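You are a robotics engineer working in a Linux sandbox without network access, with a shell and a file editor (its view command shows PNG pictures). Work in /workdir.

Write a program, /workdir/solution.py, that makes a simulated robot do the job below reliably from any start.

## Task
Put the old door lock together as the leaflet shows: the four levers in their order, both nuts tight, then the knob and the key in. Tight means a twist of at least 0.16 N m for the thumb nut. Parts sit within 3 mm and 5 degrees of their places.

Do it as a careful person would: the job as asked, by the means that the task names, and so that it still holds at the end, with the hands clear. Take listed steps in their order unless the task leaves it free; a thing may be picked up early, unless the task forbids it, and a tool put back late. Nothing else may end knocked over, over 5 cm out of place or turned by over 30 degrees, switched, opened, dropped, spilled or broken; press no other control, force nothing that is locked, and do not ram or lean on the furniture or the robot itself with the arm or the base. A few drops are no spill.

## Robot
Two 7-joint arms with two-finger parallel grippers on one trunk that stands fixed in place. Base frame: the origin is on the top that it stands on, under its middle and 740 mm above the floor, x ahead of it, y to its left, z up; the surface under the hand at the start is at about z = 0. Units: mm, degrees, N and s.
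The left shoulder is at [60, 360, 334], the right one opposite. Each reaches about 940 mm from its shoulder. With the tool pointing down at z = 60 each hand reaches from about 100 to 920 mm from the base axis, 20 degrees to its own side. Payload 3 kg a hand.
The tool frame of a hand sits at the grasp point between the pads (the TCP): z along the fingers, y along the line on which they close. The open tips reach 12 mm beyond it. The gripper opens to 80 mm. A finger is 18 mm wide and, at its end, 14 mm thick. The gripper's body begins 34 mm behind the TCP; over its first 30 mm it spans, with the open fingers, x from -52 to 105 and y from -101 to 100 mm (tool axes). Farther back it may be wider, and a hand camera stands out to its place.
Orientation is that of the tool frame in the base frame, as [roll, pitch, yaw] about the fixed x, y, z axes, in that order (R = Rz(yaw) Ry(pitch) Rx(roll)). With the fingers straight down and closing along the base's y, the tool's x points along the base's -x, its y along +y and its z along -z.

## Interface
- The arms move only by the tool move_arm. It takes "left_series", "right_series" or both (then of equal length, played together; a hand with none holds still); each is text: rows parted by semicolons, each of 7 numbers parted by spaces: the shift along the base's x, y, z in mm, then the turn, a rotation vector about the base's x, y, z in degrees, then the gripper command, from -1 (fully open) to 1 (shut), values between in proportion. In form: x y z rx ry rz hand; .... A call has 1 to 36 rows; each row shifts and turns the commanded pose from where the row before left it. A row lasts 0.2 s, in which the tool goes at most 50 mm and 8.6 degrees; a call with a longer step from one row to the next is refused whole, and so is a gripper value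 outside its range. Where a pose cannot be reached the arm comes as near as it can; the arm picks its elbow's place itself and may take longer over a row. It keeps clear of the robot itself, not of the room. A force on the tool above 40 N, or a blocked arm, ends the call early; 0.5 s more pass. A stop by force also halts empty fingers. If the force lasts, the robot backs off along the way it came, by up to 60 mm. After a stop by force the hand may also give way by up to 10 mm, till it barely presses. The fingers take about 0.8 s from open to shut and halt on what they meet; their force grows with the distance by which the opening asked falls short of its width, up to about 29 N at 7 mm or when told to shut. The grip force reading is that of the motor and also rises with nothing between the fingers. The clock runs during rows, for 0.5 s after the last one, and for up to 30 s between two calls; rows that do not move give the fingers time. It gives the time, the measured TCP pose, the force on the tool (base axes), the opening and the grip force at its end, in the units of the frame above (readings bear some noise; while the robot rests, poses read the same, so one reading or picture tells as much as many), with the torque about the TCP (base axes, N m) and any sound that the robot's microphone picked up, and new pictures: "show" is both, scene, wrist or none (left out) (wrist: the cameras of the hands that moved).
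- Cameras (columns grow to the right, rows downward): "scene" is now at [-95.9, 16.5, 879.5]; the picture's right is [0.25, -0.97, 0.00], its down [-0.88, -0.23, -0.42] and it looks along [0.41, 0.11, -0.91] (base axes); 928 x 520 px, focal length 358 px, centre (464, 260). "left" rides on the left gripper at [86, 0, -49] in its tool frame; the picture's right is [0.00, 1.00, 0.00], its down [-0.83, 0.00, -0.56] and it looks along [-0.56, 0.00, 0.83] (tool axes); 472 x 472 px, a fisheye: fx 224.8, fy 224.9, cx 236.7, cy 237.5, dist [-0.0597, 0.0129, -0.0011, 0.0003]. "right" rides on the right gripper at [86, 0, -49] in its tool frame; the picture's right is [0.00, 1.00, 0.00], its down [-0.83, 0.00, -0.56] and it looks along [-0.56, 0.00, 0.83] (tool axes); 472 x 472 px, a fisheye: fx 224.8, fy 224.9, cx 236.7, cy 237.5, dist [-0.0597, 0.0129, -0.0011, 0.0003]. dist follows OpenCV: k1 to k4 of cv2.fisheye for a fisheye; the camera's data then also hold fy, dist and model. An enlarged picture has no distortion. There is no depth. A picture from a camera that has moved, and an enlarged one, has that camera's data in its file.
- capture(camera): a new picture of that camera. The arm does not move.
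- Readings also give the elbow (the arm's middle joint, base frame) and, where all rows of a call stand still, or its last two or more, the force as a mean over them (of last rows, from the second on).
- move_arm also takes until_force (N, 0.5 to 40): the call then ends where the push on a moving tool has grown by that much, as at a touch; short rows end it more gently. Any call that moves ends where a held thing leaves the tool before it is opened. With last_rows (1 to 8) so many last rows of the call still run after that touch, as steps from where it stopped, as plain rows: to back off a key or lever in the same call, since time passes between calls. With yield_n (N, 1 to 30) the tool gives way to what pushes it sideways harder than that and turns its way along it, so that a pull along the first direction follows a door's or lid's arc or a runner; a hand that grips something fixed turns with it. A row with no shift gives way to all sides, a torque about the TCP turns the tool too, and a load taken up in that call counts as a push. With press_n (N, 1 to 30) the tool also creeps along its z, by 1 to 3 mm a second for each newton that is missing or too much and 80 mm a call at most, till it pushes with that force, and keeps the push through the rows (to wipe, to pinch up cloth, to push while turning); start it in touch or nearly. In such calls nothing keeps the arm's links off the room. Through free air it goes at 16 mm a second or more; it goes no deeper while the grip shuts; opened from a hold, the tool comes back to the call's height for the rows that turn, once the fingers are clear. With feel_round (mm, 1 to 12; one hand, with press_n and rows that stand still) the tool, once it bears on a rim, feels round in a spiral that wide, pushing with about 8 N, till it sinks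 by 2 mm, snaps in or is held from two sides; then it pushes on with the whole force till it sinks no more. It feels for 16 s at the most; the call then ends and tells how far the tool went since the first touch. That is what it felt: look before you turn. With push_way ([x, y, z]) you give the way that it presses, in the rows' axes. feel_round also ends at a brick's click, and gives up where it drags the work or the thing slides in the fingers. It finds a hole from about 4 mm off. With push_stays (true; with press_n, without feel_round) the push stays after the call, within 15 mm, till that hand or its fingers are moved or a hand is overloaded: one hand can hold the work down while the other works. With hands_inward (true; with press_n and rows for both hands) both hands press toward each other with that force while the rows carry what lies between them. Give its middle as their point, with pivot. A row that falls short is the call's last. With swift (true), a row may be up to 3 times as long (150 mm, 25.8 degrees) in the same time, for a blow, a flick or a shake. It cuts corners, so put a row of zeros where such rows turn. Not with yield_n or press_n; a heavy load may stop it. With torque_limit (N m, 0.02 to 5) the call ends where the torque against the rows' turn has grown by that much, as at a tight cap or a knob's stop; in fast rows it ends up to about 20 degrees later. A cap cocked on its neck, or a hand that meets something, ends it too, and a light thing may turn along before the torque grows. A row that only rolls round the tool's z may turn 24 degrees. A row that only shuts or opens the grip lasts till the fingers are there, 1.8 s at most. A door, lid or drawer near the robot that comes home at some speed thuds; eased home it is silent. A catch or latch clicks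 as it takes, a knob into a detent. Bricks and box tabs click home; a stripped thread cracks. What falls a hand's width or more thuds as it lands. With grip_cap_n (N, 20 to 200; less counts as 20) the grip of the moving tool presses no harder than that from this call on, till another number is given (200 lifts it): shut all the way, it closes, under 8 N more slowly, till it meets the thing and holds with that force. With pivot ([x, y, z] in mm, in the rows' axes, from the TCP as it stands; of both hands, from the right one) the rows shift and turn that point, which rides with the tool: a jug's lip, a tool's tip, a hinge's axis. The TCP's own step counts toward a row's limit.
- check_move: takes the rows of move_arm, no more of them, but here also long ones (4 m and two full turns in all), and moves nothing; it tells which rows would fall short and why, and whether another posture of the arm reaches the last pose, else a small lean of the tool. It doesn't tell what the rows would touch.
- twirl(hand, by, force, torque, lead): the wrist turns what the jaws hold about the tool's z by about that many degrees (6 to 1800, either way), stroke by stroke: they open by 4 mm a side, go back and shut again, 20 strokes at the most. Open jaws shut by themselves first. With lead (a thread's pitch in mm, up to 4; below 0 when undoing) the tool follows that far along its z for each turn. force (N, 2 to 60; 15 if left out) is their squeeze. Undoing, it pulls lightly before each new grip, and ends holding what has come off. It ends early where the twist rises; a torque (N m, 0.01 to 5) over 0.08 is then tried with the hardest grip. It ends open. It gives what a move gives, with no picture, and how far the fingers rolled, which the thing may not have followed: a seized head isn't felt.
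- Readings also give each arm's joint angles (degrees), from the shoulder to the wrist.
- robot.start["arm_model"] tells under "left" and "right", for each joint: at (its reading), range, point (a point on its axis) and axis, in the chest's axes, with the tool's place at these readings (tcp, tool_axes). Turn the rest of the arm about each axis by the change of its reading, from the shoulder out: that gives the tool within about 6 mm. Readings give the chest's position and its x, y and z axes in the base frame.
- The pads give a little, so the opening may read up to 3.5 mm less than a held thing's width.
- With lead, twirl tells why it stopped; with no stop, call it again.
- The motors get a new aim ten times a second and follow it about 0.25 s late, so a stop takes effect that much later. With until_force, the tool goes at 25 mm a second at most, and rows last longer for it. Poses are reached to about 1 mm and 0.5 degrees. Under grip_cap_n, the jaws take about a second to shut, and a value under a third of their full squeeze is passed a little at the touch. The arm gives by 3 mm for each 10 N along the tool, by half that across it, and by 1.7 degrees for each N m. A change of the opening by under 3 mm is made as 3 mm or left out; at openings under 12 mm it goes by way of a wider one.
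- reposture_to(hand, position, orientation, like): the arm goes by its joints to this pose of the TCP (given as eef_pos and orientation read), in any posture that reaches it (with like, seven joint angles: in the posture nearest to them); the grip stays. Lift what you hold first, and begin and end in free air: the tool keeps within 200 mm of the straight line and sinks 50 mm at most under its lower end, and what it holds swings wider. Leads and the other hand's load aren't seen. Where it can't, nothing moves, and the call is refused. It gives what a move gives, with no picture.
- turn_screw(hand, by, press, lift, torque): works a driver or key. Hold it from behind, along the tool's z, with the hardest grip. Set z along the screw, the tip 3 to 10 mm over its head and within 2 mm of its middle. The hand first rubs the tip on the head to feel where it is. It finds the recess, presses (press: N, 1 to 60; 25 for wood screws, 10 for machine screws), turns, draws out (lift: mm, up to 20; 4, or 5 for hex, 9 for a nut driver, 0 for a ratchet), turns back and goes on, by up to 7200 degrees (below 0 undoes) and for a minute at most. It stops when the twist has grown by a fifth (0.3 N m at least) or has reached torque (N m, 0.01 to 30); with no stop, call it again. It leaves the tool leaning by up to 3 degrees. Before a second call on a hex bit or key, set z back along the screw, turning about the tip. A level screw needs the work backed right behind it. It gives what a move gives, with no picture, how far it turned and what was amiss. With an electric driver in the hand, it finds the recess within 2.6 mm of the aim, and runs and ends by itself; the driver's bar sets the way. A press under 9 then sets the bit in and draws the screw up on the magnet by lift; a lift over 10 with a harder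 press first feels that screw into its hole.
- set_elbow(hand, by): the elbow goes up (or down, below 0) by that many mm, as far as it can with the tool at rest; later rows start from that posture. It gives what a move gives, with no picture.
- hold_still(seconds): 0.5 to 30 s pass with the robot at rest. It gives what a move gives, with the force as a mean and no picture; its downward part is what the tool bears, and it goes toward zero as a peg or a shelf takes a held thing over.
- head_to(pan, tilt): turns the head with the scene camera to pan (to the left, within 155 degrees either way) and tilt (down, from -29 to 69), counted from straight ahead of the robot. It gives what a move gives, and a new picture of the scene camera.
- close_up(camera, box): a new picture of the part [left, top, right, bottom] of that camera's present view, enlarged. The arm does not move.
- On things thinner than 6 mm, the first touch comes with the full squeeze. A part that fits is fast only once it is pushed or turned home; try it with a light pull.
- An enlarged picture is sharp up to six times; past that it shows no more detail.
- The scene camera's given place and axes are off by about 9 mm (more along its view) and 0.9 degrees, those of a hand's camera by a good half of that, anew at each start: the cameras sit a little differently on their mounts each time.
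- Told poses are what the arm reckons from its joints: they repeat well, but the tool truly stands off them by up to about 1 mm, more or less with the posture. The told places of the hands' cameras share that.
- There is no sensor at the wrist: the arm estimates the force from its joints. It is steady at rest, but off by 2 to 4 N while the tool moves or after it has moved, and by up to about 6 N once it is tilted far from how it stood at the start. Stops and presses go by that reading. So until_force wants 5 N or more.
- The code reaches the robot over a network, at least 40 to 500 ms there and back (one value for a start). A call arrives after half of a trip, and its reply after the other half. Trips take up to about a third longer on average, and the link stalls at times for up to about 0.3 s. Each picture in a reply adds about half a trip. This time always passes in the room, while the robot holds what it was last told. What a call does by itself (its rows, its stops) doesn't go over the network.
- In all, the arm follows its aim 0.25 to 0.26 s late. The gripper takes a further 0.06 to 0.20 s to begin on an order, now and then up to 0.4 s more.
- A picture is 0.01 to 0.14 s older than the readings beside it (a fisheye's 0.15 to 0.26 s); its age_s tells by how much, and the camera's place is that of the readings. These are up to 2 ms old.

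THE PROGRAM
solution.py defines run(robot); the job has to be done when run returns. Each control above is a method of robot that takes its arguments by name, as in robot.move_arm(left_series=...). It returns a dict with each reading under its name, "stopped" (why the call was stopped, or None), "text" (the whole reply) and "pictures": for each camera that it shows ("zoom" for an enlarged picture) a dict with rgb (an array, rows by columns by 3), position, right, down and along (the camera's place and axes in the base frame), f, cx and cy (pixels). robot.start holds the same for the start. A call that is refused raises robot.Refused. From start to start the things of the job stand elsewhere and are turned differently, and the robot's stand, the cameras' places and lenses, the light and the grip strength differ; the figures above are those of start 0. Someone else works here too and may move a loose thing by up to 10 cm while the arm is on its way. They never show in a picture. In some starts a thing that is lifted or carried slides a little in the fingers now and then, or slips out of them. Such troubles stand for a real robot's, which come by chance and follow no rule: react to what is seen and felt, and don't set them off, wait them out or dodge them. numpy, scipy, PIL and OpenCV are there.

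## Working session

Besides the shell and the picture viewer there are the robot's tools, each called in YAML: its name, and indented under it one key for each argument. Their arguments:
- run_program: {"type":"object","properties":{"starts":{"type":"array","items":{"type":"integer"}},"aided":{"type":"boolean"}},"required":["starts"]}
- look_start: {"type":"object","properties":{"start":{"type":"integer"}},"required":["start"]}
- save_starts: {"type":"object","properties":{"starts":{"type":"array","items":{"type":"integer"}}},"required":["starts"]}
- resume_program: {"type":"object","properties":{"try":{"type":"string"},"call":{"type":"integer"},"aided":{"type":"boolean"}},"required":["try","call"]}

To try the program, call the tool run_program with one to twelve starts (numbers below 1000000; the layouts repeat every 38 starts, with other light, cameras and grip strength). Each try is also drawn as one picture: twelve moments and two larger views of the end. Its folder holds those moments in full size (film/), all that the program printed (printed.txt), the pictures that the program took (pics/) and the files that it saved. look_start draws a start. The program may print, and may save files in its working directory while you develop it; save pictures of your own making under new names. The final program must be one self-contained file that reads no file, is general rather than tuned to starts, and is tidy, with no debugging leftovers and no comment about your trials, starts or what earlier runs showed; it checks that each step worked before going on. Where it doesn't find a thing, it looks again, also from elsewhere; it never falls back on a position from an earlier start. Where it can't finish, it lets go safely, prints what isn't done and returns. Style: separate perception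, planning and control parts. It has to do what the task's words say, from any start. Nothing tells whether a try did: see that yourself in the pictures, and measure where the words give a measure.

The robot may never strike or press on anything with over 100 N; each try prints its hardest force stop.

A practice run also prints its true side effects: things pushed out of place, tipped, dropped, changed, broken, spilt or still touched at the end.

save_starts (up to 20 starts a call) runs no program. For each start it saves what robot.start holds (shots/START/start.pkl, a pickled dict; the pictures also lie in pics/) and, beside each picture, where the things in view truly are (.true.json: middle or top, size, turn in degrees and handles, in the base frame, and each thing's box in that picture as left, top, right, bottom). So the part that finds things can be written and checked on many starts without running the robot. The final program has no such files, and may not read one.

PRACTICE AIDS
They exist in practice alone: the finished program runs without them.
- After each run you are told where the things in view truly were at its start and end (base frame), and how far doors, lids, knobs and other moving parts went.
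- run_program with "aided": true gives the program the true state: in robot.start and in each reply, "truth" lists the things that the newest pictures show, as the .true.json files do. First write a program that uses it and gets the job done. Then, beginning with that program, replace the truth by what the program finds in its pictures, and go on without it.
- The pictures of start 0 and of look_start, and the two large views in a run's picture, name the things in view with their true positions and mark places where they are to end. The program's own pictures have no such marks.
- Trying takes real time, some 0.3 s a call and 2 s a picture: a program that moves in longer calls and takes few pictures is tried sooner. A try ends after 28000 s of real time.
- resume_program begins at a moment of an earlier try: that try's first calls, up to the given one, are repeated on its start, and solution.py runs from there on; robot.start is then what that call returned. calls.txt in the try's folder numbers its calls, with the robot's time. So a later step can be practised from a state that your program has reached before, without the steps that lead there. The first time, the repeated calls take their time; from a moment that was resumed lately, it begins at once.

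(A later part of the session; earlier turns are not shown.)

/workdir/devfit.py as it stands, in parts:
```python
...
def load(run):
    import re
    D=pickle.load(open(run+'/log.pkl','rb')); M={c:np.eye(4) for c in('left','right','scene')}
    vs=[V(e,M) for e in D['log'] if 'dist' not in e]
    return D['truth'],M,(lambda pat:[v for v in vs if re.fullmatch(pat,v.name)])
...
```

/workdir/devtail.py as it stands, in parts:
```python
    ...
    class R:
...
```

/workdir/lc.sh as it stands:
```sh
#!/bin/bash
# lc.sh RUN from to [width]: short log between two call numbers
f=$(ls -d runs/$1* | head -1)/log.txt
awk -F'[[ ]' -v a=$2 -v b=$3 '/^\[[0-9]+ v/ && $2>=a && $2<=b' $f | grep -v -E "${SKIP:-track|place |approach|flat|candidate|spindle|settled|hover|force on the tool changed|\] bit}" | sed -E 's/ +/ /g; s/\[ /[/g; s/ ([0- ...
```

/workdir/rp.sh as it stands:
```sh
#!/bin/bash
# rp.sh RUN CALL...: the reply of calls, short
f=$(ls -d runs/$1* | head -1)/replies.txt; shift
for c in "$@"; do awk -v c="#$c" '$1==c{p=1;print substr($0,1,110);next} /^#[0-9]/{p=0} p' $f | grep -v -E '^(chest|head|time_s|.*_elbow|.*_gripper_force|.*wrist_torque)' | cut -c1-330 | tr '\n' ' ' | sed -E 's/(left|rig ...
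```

```bash
cd /workdir && cat src/e_plan.py
```

```text
# ---------------------------------------------------------------------------------------------
# Planning
# ---------------------------------------------------------------------------------------------

class Arm:
    """An arm's joints: where they bring the tool, and which angles bring it to a pose."""
    BALL_RADII = np.array([85, 75, 75, 75, 72, 72, 60, 62, 80, 58])
    LEEWAY = np.array([12, 12, 12, 6, 12, 12, 15])

    def __init__(self, model, chest):
        self.zero = np.array(model['at'], float)
        self.low, self.high = (np.array(model['range'], float) + [3, -3]).T
        self.points = carry(chest, np.array(model['point'], float))
        self.axes = unit(np.array(model['axis'], float)) @ chest[:3, :3].T
        self.tool = chest @ posed(model['tcp'], model['tool_axes'])
        self.shoulder = self.points[1]

    def chain(self, postures):
        """For each posture: the tool's pose, a point on each joint's axis, and the axes."""
        angles = np.radians(np.atleast_2d(postures) - self.zero)[..., None, None]
        turn, offset = np.eye(3), np.zeros((len(angles), 3))
        points, axes = [], []
        for joint, (point, axis) in enumerate(zip(self.points, self.axes)):
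            points.append(turn @ point + offset)
            axes.append(turn @ axis + 0 * offset)
            cross = np.cross(np.eye(3), axis)
            turn = turn @ (np.eye(3) + np.sin(angles[:, joint]) * cross
                           + (1 - np.cos(angles[:, joint])) * (cross @ cross))
            offset = points[-1] - turn @ point
        moved = np.tile(np.eye(4), (len(angles), 1, 1))
        moved[:, :3, :3], moved[:, :3, 3] = turn, offset
        return moved @ self.tool, np.stack(points, 1), np.stack(axes, 1)

    def balls(self, postures):
        """The middles of balls that cover the arm from the elbow to the gripper."""
        tools, points, axes = self.chain(postures)
        elbow, wrist = points[:, 3], points[:, 4]
        forearm = [elbow + share * (wrist - elbow) for share in (0, 0.25, 0.5, 0.75)]
        sides = [wrist + 45 * axes[:, 5], wrist - 45 * axes[:, 5]]
        return np.stack(forearm + sides + [carry(tools, -back * Z) for back in (255, 207, 150, 105)], 1)

    def solve(self, goals, postures, rounds=30):
        """Postures near the given ones that reach the goals, and which of them do."""
        postures = np.clip(np.broadcast_to(postures, (len(goals), 7)), self.low, self.high)
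        misses, active = np.full(len(goals), np.inf), np.arange(len(goals))
        for _ in range(rounds):
            if not len(active):
                break
            tools, points, axes = self.chain(postures[active])
            turns = Rotation.from_matrix(goals[active, :3, :3] @ tools[:, :3, :3].transpose(0, 2, 1)).as_rotvec()
            errors = np.hstack([(goals[active, :3, 3] - tools[:, :3, 3]) / 300, turns])
            misses[active] = 300 * norm(errors)
            rates = np.concatenate([np.cross(axes, tools[:, None, :3, 3] - points) / 300, axes], 2)
            wanted = (rates @ errors[..., None])[..., 0]
            free = np.where(wanted > 0, postures[active] < self.high, postures[active] > self.low)
            rates *= np.where(free, 1, 0.1)[..., None]
            weights = np.linalg.solve(rates.transpose(0, 2, 1) @ rates + 1e-3 * np.eye(6), errors[..., None])
            steps = np.degrees(rates @ weights)[..., 0]
            steps *= 25 / np.maximum(np.abs(steps).max(1, keepdims=True), 25)
            postures[active] = np.clip(postures[active] + steps, self.low, self.high)
            active = active[misses[active] > 0.1]
        return postures, misses < 0.5

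    def first_guess(self, goals, swivel):
        """Rough elbow-up postures for the goals, with the elbow swung aside by an angle."""
        wrists = carry(goals, -207 * Z) - self.shoulder
        far = np.clip((norm(wrists[:, :2]) - 300) / 450, 0, 1)[:, None]
        postures = (1 - far) * [0, -12, 0, 160, 0, 25, 0] + far * [0, 55, 0, 70, 0, 55, 0]
        postures[:, 0] = np.sign(self.axes[0, 2]) * np.degrees(np.arctan2(wrists[:, 1], wrists[:, 0])) - swivel
        postures[:, 2] = swivel
        tools, _, axes = self.chain(postures)
        relative = inverse(tools) @ goals
        twist = np.degrees(np.arctan2(relative[:, 1, 0] - relative[:, 0, 1], relative[:, 0, 0] + relative[:, 1, 1]))
        middle = (self.low[6] + self.high[6]) / 2
        postures[:, 6] = (twist * np.sign(np.sum(axes[:, 6] * tools[:, :3, 2], 1)) - middle + 180) % 360 - 180 + middle
        return postures

    def strain(self, postures):
        """How awkward postures are: near the joints' ends, twisted, or with the wrist straight."""
        leeway = np.minimum(postures - self.low, self.high - postures)
        return (soft_step(leeway, self.LEEWAY, 0).sum(1) * 1.5 + soft_step(postures[:, 5], 16, 4) * 1.5
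                + soft_step(postures[:, 3], 55, 20) * 2 + (np.abs(postures[:, 2]) + np.abs(postures[:, 4])) / 100)


class Room:
    """What one arm has to keep clear of: the table and what surrounds it, some things and the other arm."""

    def __init__(self, table, things, other_arm):
        self.points = np.concatenate([carry(thing.pose, thing.shape.cloud) for thing in things])
        self.tree = cKDTree(self.points)
        self.table, self.other_arm = table, other_arm

    def bounds(self, points):
        """How far points stay off the wall behind the table, and off whatever may stand beside the table."""
        (_, wall, right, left), (x, y, z) = self.table, np.moveaxis(points, -1, 0)
        return np.minimum(wall - x, np.maximum(np.minimum(y - right, left - y) + 250, z - 300))

    def margin(self, points, radii=0.0):
        """How far points, or balls, stay off everything; the least along the last axis."""
        middles, sizes = self.other_arm
        free = np.minimum(self.tree.query(points, distance_upper_bound=np.max(radii) + 40)[0], points[..., 2])
        free = np.minimum(free, self.bounds(points))
        for middle, size in zip(middles, sizes):
            free = np.minimum(free, norm(points - middle) - size)
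        return (free - radii).min(-1)

    def gripper_margin(self, tools, openings, stroke):
        margins = np.zeros(len(tools))
        for some in np.array_split(np.arange(len(tools)), len(tools) // 24 + 1) if len(tools) else ():
            middle = tools[some, :3, 3].mean(0)
            distances = norm(self.points - middle) - norm(tools[some, :3, 3] - middle).max()
            lowest = carry(tools[some], lattice((-52, 107), (-101, 101), (-34,)))[..., 2].min()
            near = (distances < 55 + openings[some].max() / 2) | ((distances < 190) & (self.points[:, 2] > lowest - 10))
            margins[some] = gripper_clearance(tools[some], openings[some], self.points[near], stroke)
        return margins


# A hand holding a thing: the tool's pose in the thing's frame, the thing's pose, and the hold before.
Hold = namedtuple('Hold', 'hand grip width cost pose posture before', defaults=(None, None, None))
# Where a held thing goes next: to its 'seat', to the 'table' or into the other 'hand' (which takes it by `then`).
Plan = namedtuple('Plan', 'where hold then', defaults=(None,))

STANDOFF, OVERHANG, STEEPEST = 65.0, 5.0, 62.0
TABLE_SPARE, SEAT_SPARE = 4.0, 1.8
# The robot keeps a gripper this far from the axes of its arms' feet, from this height up.
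FOOT_KEEP_OUT, FOOT_LEVEL = 109.0, 22.0
GRIPPER_OUTLINE = np.concatenate([GRIPPER_BULK, across_gripper(lattice((-9, 9), (FINGER_TIP, -8)), 54, 5)])


def other_hand(hand):
    return HANDS[1 - HANDS.index(hand)]


def is_shallow(thing, hold):
    """Whether only the very tips of the fingers would hold the thing."""
    points = carry(inverse(hold.grip), thing.shape.cloud)
    return gripper_height(thing.pose @ hold.grip, hold.width) > carry(thing.pose @ hold.grip, points[
        np.abs(points[:, 0]) < 9])[:, 2].max() - 2.6


def tips(most):
    """Turns about a thing's x and y axes by up to an angle, the smallest first."""
    return [0 * Z] + [side * angle * axis for angle in range(15, most + 1, 15) for axis in (Y, X) for side in (1, -1)]


def set_over(thing, poses, tip):
    """The poses from which a thing is let down to lie in these poses, if it is tipped about its own axes."""
    tipped = poses @ spin(tip)
    lowest = carry(tipped, thing.shape.corners)[..., 2].min(-1)
    tipped[:, :3, 3] += carry(poses, thing.shape.middle) - carry(tipped, thing.shape.middle)
    tipped[:, 2, 3] = poses[:, 2, 3] - lowest + OVERHANG
    return tipped


def cheapest(holds, count):
    return sorted(holds, key=lambda hold: hold.cost)[:count]


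def unlike(holds):
    """Of holds with the same hand and grip, the cheapest."""
    return list({(hold.hand, hold.grip.tobytes()): hold for hold in cheapest(holds, len(holds))[::-1]}.values())


class Planner:
    def __init__(self, body, scene):
        self.body, self.scene, self.arms = body, scene, body.arms
        self.parks = {hand: self.station(hand, 300, 560, 570) for hand in HANDS}
        self.failures = {hand: [] for hand in HANDS}

    @contextlib.contextmanager
    def attempt(self, hand, tool):
        """Makes a tool pose, and those like it, less welcome if something goes wrong there."""
        try:
            yield
        except Trouble:
            self.failures[hand].append(tool)
            raise

    def station(self, hand, x, aside, z):
        """A tool pose and posture high over the table, from which the camera looks down at it."""
        arm, side = self.arms[hand], np.sign(self.arms[hand].shoulder[1])
        tool = yaw(np.clip(side * (aside - 360) / 12, -15, 15)) @ pitch(198)
        tool[:3, 3] = [x, side * aside, z] - tool[:3, :3] @ self.body.cameras[hand].mount[:3, 3]
        return tool, arm.solve(tool[None], arm.first_guess(tool[None], 0))[0][0]

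    def room(self, hand, *without, parked=None):
        """The room of one arm, without some things. The other arm counts as parked unless it holds something."""
        other = other_hand(hand)
        parked = other not in self.body.loads if parked is None else parked
        posture = self.parks[other][1] if parked else self.body.posture(other)
        gripper = carry(self.arms[other].chain(posture)[0][0], [(0, -60, -70), (0, 60, -70), (70, 0, -65), (0, 0, -15)])
        balls = (np.concatenate([self.arms[other].balls(posture)[0], gripper]), [*Arm.BALL_RADII, 50, 50, 42, 30])
        return Room(self.scene.table, self.scene.others(*without), balls)

    def stances(self, hand, tools, room, shifts=()):
        """For each tool pose a posture that is clear of the room and can shift the tool so; and its cost."""
        arm = self.arms[hand]
        postures, costs = np.zeros((len(tools), 7)), np.full(len(tools), np.inf)
        within = norm(carry(tools, -207 * Z) - arm.shoulder) < 810
        for swivel in (0, 40, -40, 80, -80):
            open_ = np.flatnonzero(within & (costs > 2.5))
            if not len(open_):
                break
            found, reached = arm.solve(tools[open_], arm.first_guess(tools[open_], swivel))
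            open_, found = open_[reached], found[reached]
            cost = self._stance_costs(arm, found, room)
            for by in shifts:
                goals = tools[open_]
                goals[:, :3, 3] += np.broadcast_to(by, (len(tools), 3))[open_]
                shifted, reached = arm.solve(goals, found)
                reached &= np.abs(shifted - found).max(1, initial=0) < 35
                cost = np.where(reached, np.maximum(cost, self._stance_costs(arm, shifted, room)), np.inf)
            better = cost < costs[open_]
            postures[open_[better]], costs[open_[better]] = found[better], cost[better]
        for tool in self.failures[hand]:
            costs += 6 * ((norm(tools[:, :3, 3] - tool[:3, 3]) < 90) & (turn_between(tools, tool) < 25))
        return postures, costs + 5 * soft_step(tools[:, 1, 3] * np.sign(arm.shoulder[1]), -120, -400)

    def _stance_costs(self, arm, postures, room):
        if not len(postures):
            return np.zeros(0)
        margins = room.margin(arm.balls(postures), Arm.BALL_RADII)
        outline = carry(arm.chain(postures)[0], GRIPPER_OUTLINE)
        margins = np.minimum.reduce([margins, room.bounds(outline).min(1) - 10, self.foot_margin(outline)])
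        return np.where(margins > 0, arm.strain(postures) + 2 * soft_step(margins, 30, 0), np.inf)

    def foot_margin(self, points):
        """How far points stay out of the space that the robot keeps round the feet of its arms."""
        x, y, z = np.moveaxis(points, -1, 0)
        return np.min([np.where((z > FOOT_LEVEL) & (z < top), np.hypot(x - x0, y - y0), np.inf).min(-1)
                       for x0, y0, top in (arm.shoulder for arm in self.arms.values())], 0) - FOOT_KEEP_OUT

    def holds(self, thing, poses, offers, spare, keep=400, least=0.4, slant=STEEPEST, lift=STANDOFF, without=()):
        """For each pose of a thing, the offered holds that are possible there and can lift it, the cheapest first."""
        results = [[] for _ in poses]
        for hand in HANDS:
            mine = [offer for offer in offers if offer.hand == hand]
            if not mine or not len(poses):
                continue
            room = self.room(hand, thing, *without)
            tools = poses[:, None] @ np.array([offer.grip for offer in mine])
            openings = np.array([offer.width + 2 * spare for offer in mine])
            slants = 180 - lean(tools)
            costs = np.array([offer.cost for offer in mine]) + slants / 15
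            costs[(slants > slant) | (gripper_height(tools, openings) < least - 0.1)] = np.inf
            costs[np.argsort(np.argsort(costs, 1), 1) >= keep] = np.inf
            where, which = np.nonzero(np.isfinite(costs))
            margins = room.gripper_margin(tools[where, which], openings[which], spare + 1.5)
            where, which, margins = where[margins > least], which[margins > least], margins[margins > least]
            tools = tools[where, which]
            postures, strains = self.stances(hand, tools, room, (lift * Z, -STANDOFF * tools[:, :3, 2]))
            costs = costs[where, which] + strains + soft_step(margins, 4, 0) + self._blindness(hand, tools, room)
            for k in np.flatnonzero(np.isfinite(costs)):
                offer = mine[which[k]]
                results[where[k]].append(Hold(hand, offer.grip, offer.width, costs[k], poses[where[k]],
                                              postures[k], offer))
        return [cheapest(holds, keep) for holds in results]

    def _blindness(self, hand, tools, room):
        """A cost for tool poses from which something blocks the camera's sight of what is below the fingers."""
        eye = self.body.cameras[hand].mount[:3, 3]
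        sight = carry(tools, eye + np.linspace(0.2, 0.7, 10)[:, None] * (45 * Z - eye))
        return 2.0 * ((room.tree.query(sight, distance_upper_bound=6)[0] < 6) & (sight[..., 2] > 52)).any(-1)

    @staticmethod
< truncated lines 266-294 >
...SEAT_SPARE):
                holds = self.holds(thing, thing.pose[None], offers, spare, 4000, lift=lift)[0]
                if holds:
                    return holds[:400], spare
        for least in () if self.blockers(thing) else (-0.6, -1.6, -2.6):
            holds = self.holds(thing, thing.pose[None], offers, SEAT_SPARE, 4000, least, lift=2)[0]
            if holds:
                return holds[:400], SEAT_SPARE
        return [], 0

    def blockers(self, thing):
        """The fewest loose things that would have to go for the fingers to get at a thing."""
        near = self.scene.neighbours(thing, 60)
        holds = self.holds(thing, thing.pose[None], self.offers(thing), SEAT_SPARE, without=near)[0]
        return min(([other for other in near if gripper_clearance(
            thing.pose @ hold.grip, hold.width + 2 * SEAT_SPARE, carry(other.pose, other.shape.cloud),
            SEAT_SPARE + 1.5) < 0.5] for hold in holds[:40]), key=len, default=[])

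    def way_up(self, hand, height):
        """The shift that lifts a hand by a height: straight up if it can, or else back along its fingers."""
        tool, held = self.body.tool(hand), self.body.loads.get(hand, (None,))[0]
        ways = np.array([(1 - share) * height * Z - share * STANDOFF * tool[:3, 2] for share in (0, 0.5, 1)])
        tools = np.array([shift(*way) @ tool for way in ways])
        postures, reached = self.arms[hand].solve(tools, self.body.posture(hand))
        clear = reached & np.isfinite(self._stance_costs(self.arms[hand], postures, self.room(hand, held)))
        return ways[clear.argmax()]

    def table_poses(self, thing, rests, count=5):
        """Poses on a few free places of the table."""
        taken = np.concatenate([carry(other.pose, other.shape.cloud) for other in self.scene.others(thing)]
                               + [self.scene.cluttered])
        places = lattice(np.arange(150, 600, 20), np.arange(-560, 561, 20))
        low, high = np.reshape(self.scene.table, (2, 2)).T
        places = places[np.minimum(places - low, high - places).min(1) > thing.shape.radius + 70]
        free = cKDTree(taken[taken[:, 2] < 150, :2]).query(places)[0] - thing.shape.radius
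        costs = norm((places - [400, 0]) * [1, 0.7]) / 100 + 4 * soft_step(free, 70, 10) + np.where(free < 10, np.inf, 0)
        poses = []
        for _ in range(count):
            best = costs.argmin()
            if np.isfinite(costs[best]):
                poses += [shift(*places[best]) @ yaw(angle) @ shift(*-carry(rest, thing.shape.middle)[:2]) @ rest
                          for rest in rests for angle in range(0, 360, 30)]
            costs[norm(places - places[best]) < 110] = np.inf
        return np.reshape(poses, (-1, 4, 4))

    def plan(self, thing, takes, seats=None, slant=50, least=0.4):
        """Where to bring a thing that is taken by one of the holds: to one of its seats if that can be
        done at once, otherwise to where it can be gripped anew. With no seats it is only laid aside."""
        kind, fitting = thing.kind, []
        if seats is not None:
            direct = sum(self.holds(thing, seats, takes, SEAT_SPARE, 60, least, slant), [])
            if direct:
                return Plan('seat', cheapest(direct, 1)[0])
            fitting = sum(self.holds(thing, seats, self.offers(thing), SEAT_SPARE, 60, slant=slant), [])
        usual = self.table_poses(thing, kind.lies[:1])
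        plan = self.stopover(thing, usual, takes, fitting, least, kind.sway)
        if fitting and not plan:
            useful = usual[::5][[bool(ups) for ups in self.holds(thing, usual[::5], fitting, TABLE_SPARE, 5)]]
            onward = [hold._replace(cost=hold.cost + 4 + abs(tip).sum() / 5) for tip in tips(kind.sway)
                      for holds in self.holds(thing, set_over(thing, useful, tip), self.offers(thing), TABLE_SPARE, 80)
                      for hold in holds]
            wanted = unlike(fitting + onward)
            others = self.table_poses(thing, kind.lies[1:], 2)
            plan = (self.stopover(thing, others, takes, wanted, least, 15) or self.handover(thing, takes, wanted, least)
                    or self.stopover(thing, others, takes, wanted, least, 30))
        return (plan or self.stopover(thing, self.table_poses(thing, kind.lies, 3), takes, [], least)
                or self.anyhow(thing, takes, least))

    def anyhow(self, thing, takes, least):
        """A way to put a thing on the table just as it hangs in the fingers, to topple from there."""
        for take in cheapest(takes, 8):
            hanging = pitch(180) @ inverse(take.grip)
            height = OVERHANG + max(-carry(hanging, thing.shape.corners)[:, 2].min(), FINGER_TIP)
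            poses = self.table_poses(thing, [shift(z=height) @ hanging], 3)
            downs = sum(self.holds(thing, poses, [take], TABLE_SPARE, 5, least), [])
            if downs:
                return Plan('table', cheapest(downs, 1)[0])
        raise Trouble(f'there is no way to bring the {thing.name} anywhere')

    def stopover(self, thing, poses, takes, wanted, least, sway=0):
        """The best of some poses on the table to lay a thing in, and to take it up by a wanted hold, if any."""
        for tip in tips(sway):
            downs = self.holds(thing, set_over(thing, poses, tip), takes, TABLE_SPARE, 5, least)
            possible, downs = [bool(down) for down in downs], [down for down in downs if down]
            ups = self.holds(thing, poses[possible], wanted, TABLE_SPARE, 5) if wanted else downs
            both = [(down[0].cost + up[0].cost, down[0]) for down, up in zip(downs, ups) if up]
            if both:
                return Plan('table', min(both, key=lambda pair: pair[0])[1])
        return None

    def handover(self, thing, takes, wanted, least):
        """A pose in the air at which the other hand can take the thing over by a wanted hold."""
        pairs = sorted(((give, take) for give in cheapest(takes, 60) for take in wanted if give.hand != take.hand),
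                       key=lambda pair: pair[0].cost + pair[1].cost)
        apart = (pair for pair in pairs if self._gap_between(*pair) > 9 + 3 * least)
        poses = np.tile(shift(340, 0, 300), (300, 1, 1))
        poses[:, :3, :3] = Rotation.random(len(poses), random_state=0).as_matrix()
        poses = poses @ shift(*-thing.shape.middle)
        for pair in itertools.islice(apart, 8):
            stances = []
            for hold in pair:
                tools, side = poses @ hold.grip, np.sign(self.arms[hold.hand].shoulder[1])
                postures, costs = self.stances(hold.hand, tools, self.room(hold.hand, thing, parked=True),
                                               [-STANDOFF * tools[:, :3, 2]])
                stances.append((postures, costs + 2 * (1 + side * tools[:, 1, 2])))
            costs = stances[0][1] + stances[1][1]
            for k in np.argsort(costs)[:min(np.isfinite(costs).sum(), 20)]:
                give, take = (hold._replace(pose=poses[k], posture=postures[k], before=hold)
                              for hold, (postures, _) in zip(pair, stances))
                if self._can_part(give, take) and self._can_part(take, give):
                    return Plan('hand', give, take)
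        return None

    def _can_part(self, leaving, staying):
        """Whether one arm stays clear of the other between a hold and its parking place."""
        way = np.linspace(leaving.posture, self.parks[leaving.hand][1], 24)
        gaps = norm(self.arms[leaving.hand].balls(way)[:, :, None] - self.arms[staying.hand].balls(staying.posture)[0])
        return (gaps - Arm.BALL_RADII[:, None] - Arm.BALL_RADII).min() > 18

    @staticmethod
    def _gap_between(first, second):
        """How far the grippers of two holds on one thing stay apart."""
        return min(gripper_clearance(one.grip, one.width + 3 * TABLE_SPARE,
                                     carry(two.grip, gripper_points(round(two.width + 3 * TABLE_SPARE))))
                   for one, two in ((first, second), (second, first)))

    def viewpoint(self, target, distance, earlier, slant, hands=HANDS, turned=False, along=None):
        """A hand, tool pose and posture whose camera sees a point from another side than the earlier views;
        if asked, with the hand turned otherwise, too, or looking about along a line."""
        best = None
        for hand in hands:
            mount, room = self.body.cameras[hand].mount, self.room(hand)
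            tools = np.array([yaw(turn) @ pitch(180 + tilt) for turn in range(0, 360, 30)
                              for tilt in (58, 46, 34, 17, 0, -15) for _ in range(3)])
            aims = np.array([roll(up)[:3, 2] for up in (0, 17, 34)] * (len(tools) // 3))
            sights = np.einsum('nij,nj->ni', (tools @ mount)[:, :3, :3], aims)
            tools[:, :3, 3] = target - distance * sights - tools[:, :3, :3] @ mount[:3, 3]
            rays = target - np.linspace(70, distance - 20, 14)[:, None] * sights[:, None]
            swept = carry(tools, gripper_points(FULL_OPENING))
            usable = (room.margin(rays) > 12) & (room.margin(swept) > 25) & (swept[..., 2].min(1) > self.scene.ceiling)
            tools, sights, aims = tools[usable], sights[usable], aims[usable]
            postures, costs = self.stances(hand, tools, room)
            costs += np.abs(np.degrees(np.arccos(np.clip(-sights[:, 2], -1, 1))) - slant) / 15 + 3 * (1 - aims[:, 2])
            costs += norm((postures - self.body.posture(hand)) * [1, 1, 1, 1, 1, 1, 0.5]) / 80
            if along is not None:
                costs += np.where(np.abs(sights @ along) > 0.5, 6 * (1 - np.abs(sights @ along)), np.inf)
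            for view in earlier:
                costs += 6 * soft_step(norm(sights - unit(target - view.eye)), 0.6, 0)
                if turned and view.camera.hand == hand:
                    costs += 8 * soft_step(turn_between(tools, view.tool), 90, 0)
            if len(costs) and np.isfinite(costs.min()) and (best is None or costs.min() < best[0]):
                best = costs.min(), hand, tools[costs.argmin()], postures[costs.argmin()]
        if best is None:
            raise NoWay('no camera can be brought to look there')
        return best[1:]

    def _leeway(self, hand):
        """A function of postures: how far the hand with its load and the arm stay off everything, and how high."""
        held, grip = self.body.loads.get(hand, (None, None))
        arm, room = self.arms[hand], self.room(hand, held, parked=False)
        points = gripper_points(round(self.body.opening(hand)))
        if held:
            points = np.concatenate([points, carry(inverse(grip), thinned(held.shape.points, 80))])

        def leeway(postures):
            swept = carry(arm.chain(postures)[0], points)
            return np.column_stack([room.margin(swept), room.margin(arm.balls(postures), Arm.BALL_RADII),
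                                    swept[..., 2].min(1)])
        return leeway

    def room_below(self, hand):
        """How far a hand can go straight down before its load or its arm meets something."""
        depths = np.arange(0, 500, 4.0)
        postures, reached = self.arms[hand].solve(shift(z=-depths) @ self.body.tool(hand), self.body.posture(hand))
        return depths[np.argmin(reached & np.all(self._leeway(hand)(postures) > 4, 1))]

    def lookouts_past(self, hold):
        """Tool poses from which the camera sees past a wide thing in the hand to the place that it is brought to."""
        tool = hold.pose @ hold.grip
        ahead = unit(tool[:3, 0] * [1, 1, 0])
        edge = carry(inverse(hold.grip), self.body.loads[hold.hand][0].shape.corners)[:, 0].max()
        tools = np.array([shift(*(up * Z - (edge + more) * ahead)) @ tool for more, up in ((5, 100), (-10, 140), (-40, 170))])
        postures, reached = self.arms[hold.hand].solve(tools, hold.posture)
        return tools[reached & np.all(self._leeway(hold.hand)(postures)[:, :2] > [12, 2], 1)]

    def route(self, hand, goal):
        """Postures that lead an arm, and what it holds, clear of everything to the goal posture."""
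        arm, leeway, start = self.arms[hand], self._leeway(hand), self.body.posture(hand)
        ends, at_ends = arm.chain([start, goal])[0], leeway([start, goal])
        if np.any(at_ends[1] < [2, -2, 0]):
            raise NoWay(f'the {hand} arm would not be clear of everything there')

        def is_clear(first, second):
            """Only near the two ends may the way be as tight as it is at them."""
            postures = np.linspace(first, second, int(np.abs(second - first).max() / 1.5) + 2)[1:]
            tools = arm.chain(postures)[0][:, None]
            away = norm(tools[..., :3, 3] - ends[:, :3, 3]) + turn_between(tools, ends)
            needed = (at_ends - [2, 2, 6] + away[..., None] * [0.08, 0.04, 0.15]).min(1)
            return np.all(leeway(postures) >= np.minimum(needed, [25, 15, self.scene.ceiling]))

        stops = [start, goal, *self._stops(arm, start, goal)]
        queue, done = [(0.0, [0])], set()
        while queue:
            length, path = heapq.heappop(queue)
            if path[-1] in done or (len(path) > 1 and not is_clear(stops[path[-2]], stops[path[-1]])):
                continue
            if path[-1] == 1:
                return [posture for a, b in zip(path, path[1:]) for posture in self._swings(arm, stops[a], stops[b])]
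            done.add(path[-1])
            for k in set(range(len(stops))) - done:
                heapq.heappush(queue, (length + 30 + norm(stops[k] - stops[path[-1]]), path + [k]))
        raise NoWay(f'the {hand} arm has no clear way')

    def _swings(self, arm, start, end):
        """Parts a move of the joints into swings in which the tool keeps near a straight line."""
        way = arm.chain(np.linspace(start, end, 9))[0][:, :3, 3]
        if (np.abs(end - start).max() < 120 and norm(way - np.linspace(way[0], way[-1], 9)).max() < 120
                and way[:, 2].min() > way[[0, -1], 2].min() - 30):
            return [end]
        return self._swings(arm, start, (start + end) / 2) + self._swings(arm, (start + end) / 2, end)

    @staticmethod
    def _stops(arm, start, goal):
        """Postures for a detour: above both ends, and drawn in and up at several bearings."""
        stops = []
        for end in (start, goal):
            tool = arm.chain(end)[0][0]
            ways = [50 * Z, 120 * Z, 220 * Z, (-90, 0, 60), (90, 0, 90), (0, 90, 70), (0, -90, 70), -90 * tool[:3, 2]]
            postures, reached = arm.solve(np.array([shift(*way) @ tool for way in ways]), end)
            stops += list(postures[reached])
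        for share, wrist in itertools.product((0, 0.5, 1), (start[6], goal[6])):
            bearing = (1 - share) * (start[0] + start[2]) + share * (goal[0] + goal[2])
            stops += [np.array([bearing, lean_, 0, bend, 0, 180 + lean_ - bend, wrist])
                      for lean_, bend in ((-15, 130), (-8, 150))]
        return stops
```

```bash
cd /workdir && cat > hist.py <<'EOF'
# hist.py RUN name : truth of a part against the case over the run (changes only)
import sys,glob,pickle,numpy as np
run=glob.glob('runs/'+sys.argv[1]+'*')[0]; names=sys.argv[2].split(',')
case=None; last={}
for f in sorted(glob.glob(run+'/v/*.pkl')):
    d=pickle.load(open(f,'rb')); tr=d['truth'] or []
    for t in tr:
        if t['name']=='lock case': case=t
    if case is None: continue
    a=np.radians(case['yaw']); R=np.array([[np.cos(a),np.sin(a)],[-np.sin(a),np.cos(a)]])
    for t in tr:
        if any(n in t['name'] for n in names):
            p=R@(np.array(t['centre'][:2])-case['centre'][:2])
            if abs(p[0])>90 or abs(p[1])>60: continue
            s='%.0f %.0f %.0f yaw %d tilt %d'%(*p,t['centre'][2],(t['yaw']-case['yaw']+45)%90-45,t['tilt'])
            if last.get(t['name'])!=s: print(f[-7:-4],d['before']['calls'],d['before']['to_do'][:1],t['name'],s); last[t['name']]=s
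EOF
for r in 042_start13 042_start11 041_start7 042_start15; do echo $r; python3 hist.py $r follower,knob; done; echo; python3 hist.py 042_start14 latch;  python3 hist.py 041_start8 latch
```

```text
042_start13
115 324 ['follower'] brass follower 40 1 91 yaw 1 tilt 1
117 327 ['follower'] brass follower 40 1 37 yaw 1 tilt 0
118 328 ['follower'] brass follower 41 1 37 yaw 1 tilt 0
119 338 ['follower'] brass follower 40 -0 27 yaw 0 tilt 0
130 374 ['latch'] brass follower 40 -0 27 yaw 1 tilt 0
165 475 ['first nut'] brass follower 40 -1 27 yaw 0 tilt 0
181 540 ['second nut'] brass follower 40 1 27 yaw 0 tilt 0
186 557 ['knob'] white door knob 41 -0 117 yaw 0 tilt 0
187 558 ['knob'] white door knob 41 -0 116 yaw 0 tilt 0
188 560 ['knob'] white door knob 41 1 75 yaw -2 tilt 1
190 569 ['knob'] brass follower 41 -0 27 yaw -4 tilt 0
190 569 ['knob'] white door knob 41 -0 53 yaw -5 tilt 0
042_start11
160 393 ['follower'] brass follower 41 2 91 yaw 1 tilt 0
162 396 ['follower'] brass follower 40 2 38 yaw 1 tilt 0
164 407 ['follower'] brass follower 40 1 27 yaw 1 tilt 0
173 434 ['latch'] brass follower 40 -0 27 yaw 1 tilt 0
204 521 ['first nut'] brass follower 40 1 27 yaw 1 tilt 0
220 590 ['second nut'] brass follower 39 1 27 yaw 2 tilt 0
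225 605 ['knob'] white door knob 40 1 117 yaw 1 tilt 5
228 610 ['knob'] white door knob 38 1 78 yaw 0 tilt 1
229 611 ['knob'] white door knob 39 -0 79 yaw 0 tilt 1
230 613 ['knob'] white door knob 38 1 79 yaw 0 tilt 1
231 623 ['knob'] brass follower 40 1 27 yaw -3 tilt 0
231 623 ['knob'] white door knob 39 1 53 yaw -5 tilt 0
041_start7
104 287 ['follower'] brass follower 40 -0 91 yaw 1 tilt 0
106 290 ['follower'] brass follower 40 -0 38 yaw 1 tilt 0
108 301 ['follower'] brass follower 40 -0 27 yaw 4 tilt 0
177 511 ['knob'] white door knob 40 -0 117 yaw 1 tilt 2
179 514 ['knob'] white door knob 42 -0 76 yaw 4 tilt 0
180 515 ['knob'] white door knob 42 -1 76 yaw 4 tilt 0
181 525 ['knob'] brass follower 41 -0 27 yaw 3 tilt 0
181 525 ['knob'] white door knob 41 -1 53 yaw 3 tilt 0
042_start15
111 296 ['follower'] brass follower 38 -0 91 yaw -3 tilt 0
113 299 ['follower'] brass follower 39 1 38 yaw 0 tilt 0
115 310 ['follower'] brass follower 40 1 27 yaw 1 tilt 0
126 344 ['latch'] brass follower 40 -0 27 yaw 0 tilt 0
160 438 ['first nut'] brass follower 40 1 27 yaw 0 tilt 0
176 497 ['second nut'] brass follower 40 -0 27 yaw 0 tilt 0
181 515 ['knob'] white door knob 41 1 119 yaw -24 tilt 2
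184 521 ['knob'] white door knob 41 1 118 yaw 0 tilt 1
186 524 ['knob'] white door knob 40 -1 76 yaw -3 tilt 1
188 530 ['knob'] brass follower 40 -0 27 yaw -2 tilt 0
188 530 ['knob'] white door knob 40 -0 53 yaw -5 tilt 0
196 564 ['key'] brass follower 40 1 27 yaw -2 tilt 0
196 564 ['key'] white door knob 40 1 53 yaw -5 tilt 0

113 313 ['latch'] latch bolt -17 24 87 yaw 0 tilt 1
115 316 ['latch'] latch bolt -17 24 49 yaw 0 tilt 0
117 328 ['latch'] latch bolt -18 24 22 yaw 1 tilt 0
149 436 ['first nut'] latch bolt -18 24 22 yaw 0 tilt 0
158 476 ['second nut'] latch bolt -18 24 22 yaw 1 tilt 0
212 659 ['key'] latch bolt -18 25 22 yaw 1 tilt 0
218 691 ['key'] latch bolt -18 24 22 yaw 1 tilt 0
233 749 ['key'] latch bolt -19 24 22 yaw 1 tilt 0
255 831 ['key'] latch bolt -18 24 22 yaw 1 tilt 0
257 842 ['key'] latch bolt -19 24 22 yaw 1 tilt 0
122 371 ['latch'] latch bolt -17 24 86 yaw 0 tilt 1
124 374 ['latch'] latch bolt -16 24 49 yaw 0 tilt 0
126 385 ['latch'] latch bolt -15 23 22 yaw 0 tilt 0
157 485 ['first nut'] latch bolt -15 24 22 yaw 0 tilt 0
```

```bash
cd /workdir && python3 - <<'EOF'
import json,glob
f=sorted(glob.glob('start0/pics/*.true.json'))
print(f)
for t in json.load(open(f[0])) if f else []: print(t)
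EOF
ls start0/pics; tail -c 2500 runs/042_start13/printed.txt; ls runs/042_start13
```

```text
[]
000_left.json
000_left.png
000_right.json
000_right.png
000_scene.json
000_scene.png
calls.txt
film.png
log.txt
printed.txt
replies.txt
solution.py
start.pkl
state_064_calibrated.pkl
state_119_dead_bolt.pkl
state_119_explored.pkl
state_147_hover_dead_bolt.pkl
state_153_brass_lever.pkl
state_207_hover_brass_lever.pkl
state_212_steel_lever.pkl
state_237_hover_steel_lever.pkl
state_242_copper_lever.pkl
state_260_hover_copper_lever.pkl
state_265_black_lever.pkl
state_301_hover_black_lever.pkl
state_306_follower.pkl
state_334_hover_follower.pkl
state_339_latch.pkl
state_370_hover_latch.pkl
state_375_cover.pkl
state_437_hover_cover.pkl
state_442_first_nut.pkl
state_465_hover_first_nut.pkl
state_476_second_nut.pkl
state_529_hover_second_nut.pkl
state_541_knob.pkl
state_565_hover_knob.pkl
state_570_key.pkl
state_595_hover_key.pkl
state_604_end.pkl
v
```

```bash
cd /workdir && ./rp.sh 042_start13 565 566 567 568 569 | cut -c1-420; ./lc.sh 042_start13 555 571 200
```

```text
#565 move_arm {'series': '-0.278 0.056 0.358 0.000 0.000 0.000 1.000'} eef_pos: [364.4, 578.1, 496.2] orientation: [179.8, -17.8, -164.9] contact_force: [-0.4, -1.5, -0.2] finger_gap: 38.0 joint angles: [-34.5, -21.3, 1.7, 114.6, -5.1, 103.6, -18.4] eef_pos: [350.5, -141.8, 91.5] orientation: [-178.3, 13.7, 26.3] contact_force: [0.0, -0.4, -2.3] finger_gap: 47.6 joint angles: [26.2, 5.1, 9.5, 153.8, 5.4, 34.5, -175.1
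#566 move_arm {'series': '0.030 0.022 -1.418 -0.028 0.030 0.009 1.000;0.030 0.022 -1.418 -0.028 0.030 0. eef_pos: [364.4, 578.1, 496.3] orientation: [179.8, -17.8, -164.9] contact_force: [-0.4, -1.3, -0.4] finger_gap: 38.0 joint angles: [-34.5, -21.3, 1.7, 114.6, -5.1, 103.6, -18.4] eef_pos: [351.2, -141.3, 75.9] orientation: [-178.5, 14.4, 26.2] contact_force: [-0.7, -0.4, 0.1] finger_gap: 47.6 joint angles: [26.2, 
#567 move_arm {'series': '0.000 0.000 0.000 0.000 0.000 0.000 -0.305'} eef_pos: [364.4, 578.1, 496.2] orientation: [179.8, -17.8, -164.9] contact_force: [-0.3, -1.3, -0.3] mean force: [-0.42, -1.34, -0.38] finger_gap: 38.0 joint angles: [-34.5, -21.3, 1.7, 114.6, -5.1, 103.6, -18.4] eef_pos: [351.1, -142.1, 76.0] orientation: [-178.5, 14.3, 26.2] contact_force: [0.0, -1.0, -0.4] mean force: [-0.13, -0.94, -0.29] fing
#568 move_arm {'series': '0.000 0.000 15.000 0.000 0.000 0.000 -0.305;0.000 0.000 15.000 0.000 0.000 0.0 eef_pos: [364.4, 578.1, 496.2] orientation: [179.8, -17.9, -164.9] contact_force: [-0.3, -1.2, -0.3] finger_gap: 38.0 joint angles: [-34.5, -21.3, 1.7, 114.6, -5.1, 103.7, -18.4] eef_pos: [350.4, -142.3, 121.3] orientation: [-178.5, 14.3, 26.2] contact_force: [-0.1, -0.4, -0.7] finger_gap: 52.6 joint angles: [25.7
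#569 close_up {'camera': 'right', 'box': [107, 73, 319, 288]} 1.47 times; it has an f, cx and cy of its own 
[558 v188] follower <-0.6 -0.3 0 | -0 0 -1.5>
[561 v190] follower <-0.3 -0 -0 | 0 0 -3.6>
[561 v190] aim [-1.42 -1.01 -23.54 0.04 -0.19 -2.21] grip <0.4 0.3 53 | -178.8 13.8 -149.7>
[566 v190] press [0.32 0.21 2.04 -0.12 0.15 -0.16] [-0.7, -0.4, 0.1]
[570 v192] sits? knob [-0.48 -0.01 0.31 0.15 -0.21 -1.28]
[570 v192] ===== key (493 MB)
[570 v192] sits? key [81.32 -263.72 -11.05 0.12 -0.22 -13.83]
[570 v192] plan key seat right <0 0 66.5 | 180 0 0> 0.43 0.44
```

```bash
cd /workdir && ./rp.sh 042_start11 619 620 621 622 | cut -c1-420; ./lc.sh 042_start11 603 625 200
```

```text
#619 move_arm {'series': '0.264 0.410 0.009 0.000 0.000 0.000 1.000'} eef_pos: [349.9, -237.0, 96.6] orientation: [176.8, 13.2, 92.7] contact_force: [0.5, -1.0, -1.3] finger_gap: 47.5 joint angles: [59.0, 34.4, 4.9, 111.6, -0.7, 20.8, -23.5] eef_pos: [402.0, -330.2, 223.8] orientation: [179.8, 15.1, -60.1] contact_force: [-2.2, 0.1, 0.1] finger_gap: 32.7 joint angles: [-0.7, -22.1, 0.4, 158.0, 16.4, 53.0, -131.1] lef
#620 move_arm {'series': '-0.037 -0.066 -1.384 0.020 -0.019 -0.012 1.000;-0.037 -0.066 -1.384 0.020 -0.01 eef_pos: [350.3, -238.5, 78.2] orientation: [176.6, 12.8, 92.7] contact_force: [0.1, 0.3, -1.4] finger_gap: 47.5 joint angles: [59.6, 36.8, 4.4, 110.4, -1.4, 19.7, -22.9] eef_pos: [402.0, -330.2, 223.8] orientation: [179.8, 15.1, -60.1] contact_force: [-2.2, 0.2, 0.1] finger_gap: 32.7 joint angles: [-0.7, -22.1, 
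#621 move_arm {'series': '0.000 0.000 0.000 0.000 0.000 0.000 -0.302'} eef_pos: [350.3, -238.5, 78.3] orientation: [176.6, 12.8, 92.2] contact_force: [0.8, 0.7, 0.5] mean force: [0.52, 0.64, 0.03] finger_gap: 52.4 joint angles: [59.3, 36.9, 4.6, 110.4, -1.4, 19.8, -23.5] eef_pos: [402.0, -330.2, 223.8] orientation: [179.8, 15.1, -60.1] contact_force: [-2.2, 0.1, 0.1] mean force: [-2.2, 0.09, 0.1] finger_gap: 32.7 joi
#622 move_arm {'series': '0.000 0.000 15.000 0.000 0.000 0.000 -0.302;0.000 0.000 15.000 0.000 0.000 0.00 eef_pos: [349.5, -238.3, 123.5] orientation: [176.6, 12.8, 92.2] contact_force: [-0.9, -4.0, 0.8] finger_gap: 52.4 joint angles: [58.7, 31.4, 5.3, 111.6, -1.3, 24.1, -23.3] eef_pos: [402.0, -330.2, 223.8] orientation: [179.8, 15.1, -60.1] contact_force: [-2.1, 0.1, 0.1] finger_gap: 32.7 joint angles: [-0.7, -22.1
[608 v228] follower <0.6 -0 0.1 | 0 -0 1.1>
[613 v231] follower <0.4 -0.2 0 | -0 0 1.6>
[613 v231] aim [-0.08 0.35 -23.19 -0.55 -0.02 -5.12] grip <0.6 -0.2 57.1 | 176.7 12.9 1.7>
[620 v231] press [0.88 -0.65 -1.21 0.14 0.07 0.2 ] [0.1, 0.3, -1.4]
[624 v233] sits? knob [0.37 -0.13 -0.33 -0.18 0.2 3.65]
[624 v233] ===== key (639 MB)
[624 v233] sits? key [99.27 -291.73 -11.23 0.23 0.22 2.25]
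[624 v233] plan key seat right <0 0 66.5 | 180 0 0> 0.14 0.81
```

```bash
cd /workdir && cat off.py; cat > kn.py <<'EOF'
import sys,glob,pickle,numpy as np
for run in sorted(r for g in sys.argv[1:] for r in glob.glob('runs/'+g+'*')):
    out=[]
    for f in sorted(glob.glob(run+'/v/*.pkl')):
        d=pickle.load(open(f,'rb'))
        if not any(n=='knob' for n,g in d['before']['loads'].values()): continue
        t=[t for t in d['truth'] or [] if 'knob' in t['name']]
        try: a=pickle.load(open(f[:-3]+'after','rb'))
        except: continue
        p=a['poses']['knob']
        if t: out.append('%s%s:%.1f'%(f[-7:-4],d['hand'][0],(np.degrees(np.arctan2(p[1,0],p[0,0]))-t[0]['yaw']+45)%90-45))
    print(run[5:],*out)
EOF
python3 kn.py 040 041 042 043 047
```

```text
# offline job from a saved state: from off import *; job=offline('016',119)
from dv import *
exec(compile(source(),'sol','exec'))
def _f(a):
    if isinstance(a, np.ndarray) and a.shape == (4, 4):
        e = Rotation.from_matrix(a[:3, :3]).as_euler('xyz', degrees=True)
        return '<%.1f %.1f %.1f | %.1f %.1f %.1f>' % (*a[:3, 3], *e)
    if isinstance(a, (float, np.floating)): return '%.2f' % a
    return str(a)
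def log(*a): print(*map(_f,a))
def mark(*a): pass
def watch(*a): pass
def rundir(run): return run if run.startswith('runs') else 'runs/'+run if os.path.isdir('runs/'+run) else sorted(glob.glob('runs/'+run+'*'))[0]
def apply(job,st):
    b,s=job.body,job.scene
    b.state={**b.state,**st['state']}
    for n,p in st['poses'].items():
        if n in s.things: s[n].pose=p; s[n].inspected=st['inspected'][n]; s[n].fallen=n in st.get('fallen',())
    for h,c in st['corr'].items(): b.cameras[h].correction=c
    s.lock=[s[n] for n in st['lock']]; s.table=st['table']
    b.loads={h:(s[n],g) for h,(n,g) in st['loads'].items()}; b.commands=st['commands']; b.gaps=st['gaps']
    job.to_do=[t for t in STEPS if t.name in st['to_do']]
def offline(run,call=None,view=None):
    run=rundir(run)
    class R: start=pickle.load(open(run+'/start.pkl','rb'))
    job=Job(R); job.dir=run
    if call is not None: apply(job,pickle.load(open(sorted(glob.glob(run+'/state_%03d_*'%call))[0],'rb')))
    if view is not None: apply(job,pickle.load(open('%s/v/%03d.pkl'%(run,view),'rb'))['before'])
    return job
def view(job,k):
    d=pickle.load(open('%s/v/%03d.pkl'%(job.dir,k),'rb')); p=dict(d['pic']); p['rgb']=np.array(Image.open('%s/v/%03d.png'%(job.dir,k)).convert('RGB'))
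    v=View(p,job.body.cameras[d['hand']],d['tool'],d['opening']); v.name='v%d %s'%(k,d['hand'][0]); v.d=d; return v
040_start30
040_start4 203r:-1.0 210r:3.0 211r:0.4 212r:0.4 213r:0.8 214r:0.8
040_start5
040_start6
040_start9 199l:0.2 200l:0.1 201l:0.1 206l:0.1 213l:29.7 218l:-1.6 219l:1.5 220l:1.5 225l:-0.7 226l:0.3 227l:0.3 228l:0.4 229l:0.4
041_start3 211l:-0.3 212l:-0.2 213l:-0.2 214r:1.5 215l:-0.0 216l:-0.0
041_start30 195l:0.5 196l:0.5 197l:0.5 198l:1.0 199l:1.0
041_start5 195l:43.7 196l:0.3 197l:0.3 202l:-40.9 203l:-0.4 204l:-0.4 205l:0.1 206l:0.1
041_start6 191r:-0.3 192r:0.1 193r:0.1 194l:2.4 195r:2.9 196r:2.9 197l:0.2
041_start7 176r:0.5 177r:0.5 178r:0.5 179r:0.1 180r:0.1
041_start8 170r:1.0 171r:0.7 172r:0.7 177l:0.7 178l:-2.1 179l:-2.1 180l:-0.5 181l:-0.5
042_start10 181r:0.3 182r:0.2 183r:0.2 184l:-1.2 185r:-1.9 186r:-1.9 187l:-1.7
042_start11 224l:-0.2 225l:0.4 226l:0.4 227r:0.9 228l:1.4 229l:1.4 230r:6.9
042_start12 162l:-1.0 163l:-0.3 164l:-0.3 165r:0.8 166l:0.3 167l:0.3 168r:0.3 169l:0.5 170l:0.5 171r:0.1 172l:0.2 173l:0.2 174r:-1.6 175l:-0.4 176l:-0.4 177r:0.3 178l:0.2 179l:0.2 180r:0.1 181l:0.4 182l:0.4 187l:0.4 188l:0.8 189l:0.8 190l:0.3 191l:0.3 192l:0.3 193l:0.3 194l:-0.1 195l:-0.1 196l:0.4 197l:0.4 198l:0.6 199l:0.6 200l:1.4 201l:1.4 206l:0.7 207l:2.4 208l:2.4 209l:-0.5 210l:-0.5
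042_start13 185r:-0.5 186r:0.2 187r:0.2 188r:0.2 189r:0.2
042_start14 168l:-0.2 169l:0.0 170l:0.0 175l:0.1 176l:0.8 177l:0.8 178r:0.8 179l:0.3 180l:0.3 181r:4.1
042_start15 180r:24.4 181r:23.7 182r:23.7 183l:-0.8 184r:-0.2 185r:-0.2 186r:0.2 187r:0.2
043_start14
047_start12 071l:-0.0 072l:0.1 073l:0.1 074r:0.8 075l:0.9 076l:0.9 077r:0.4
```

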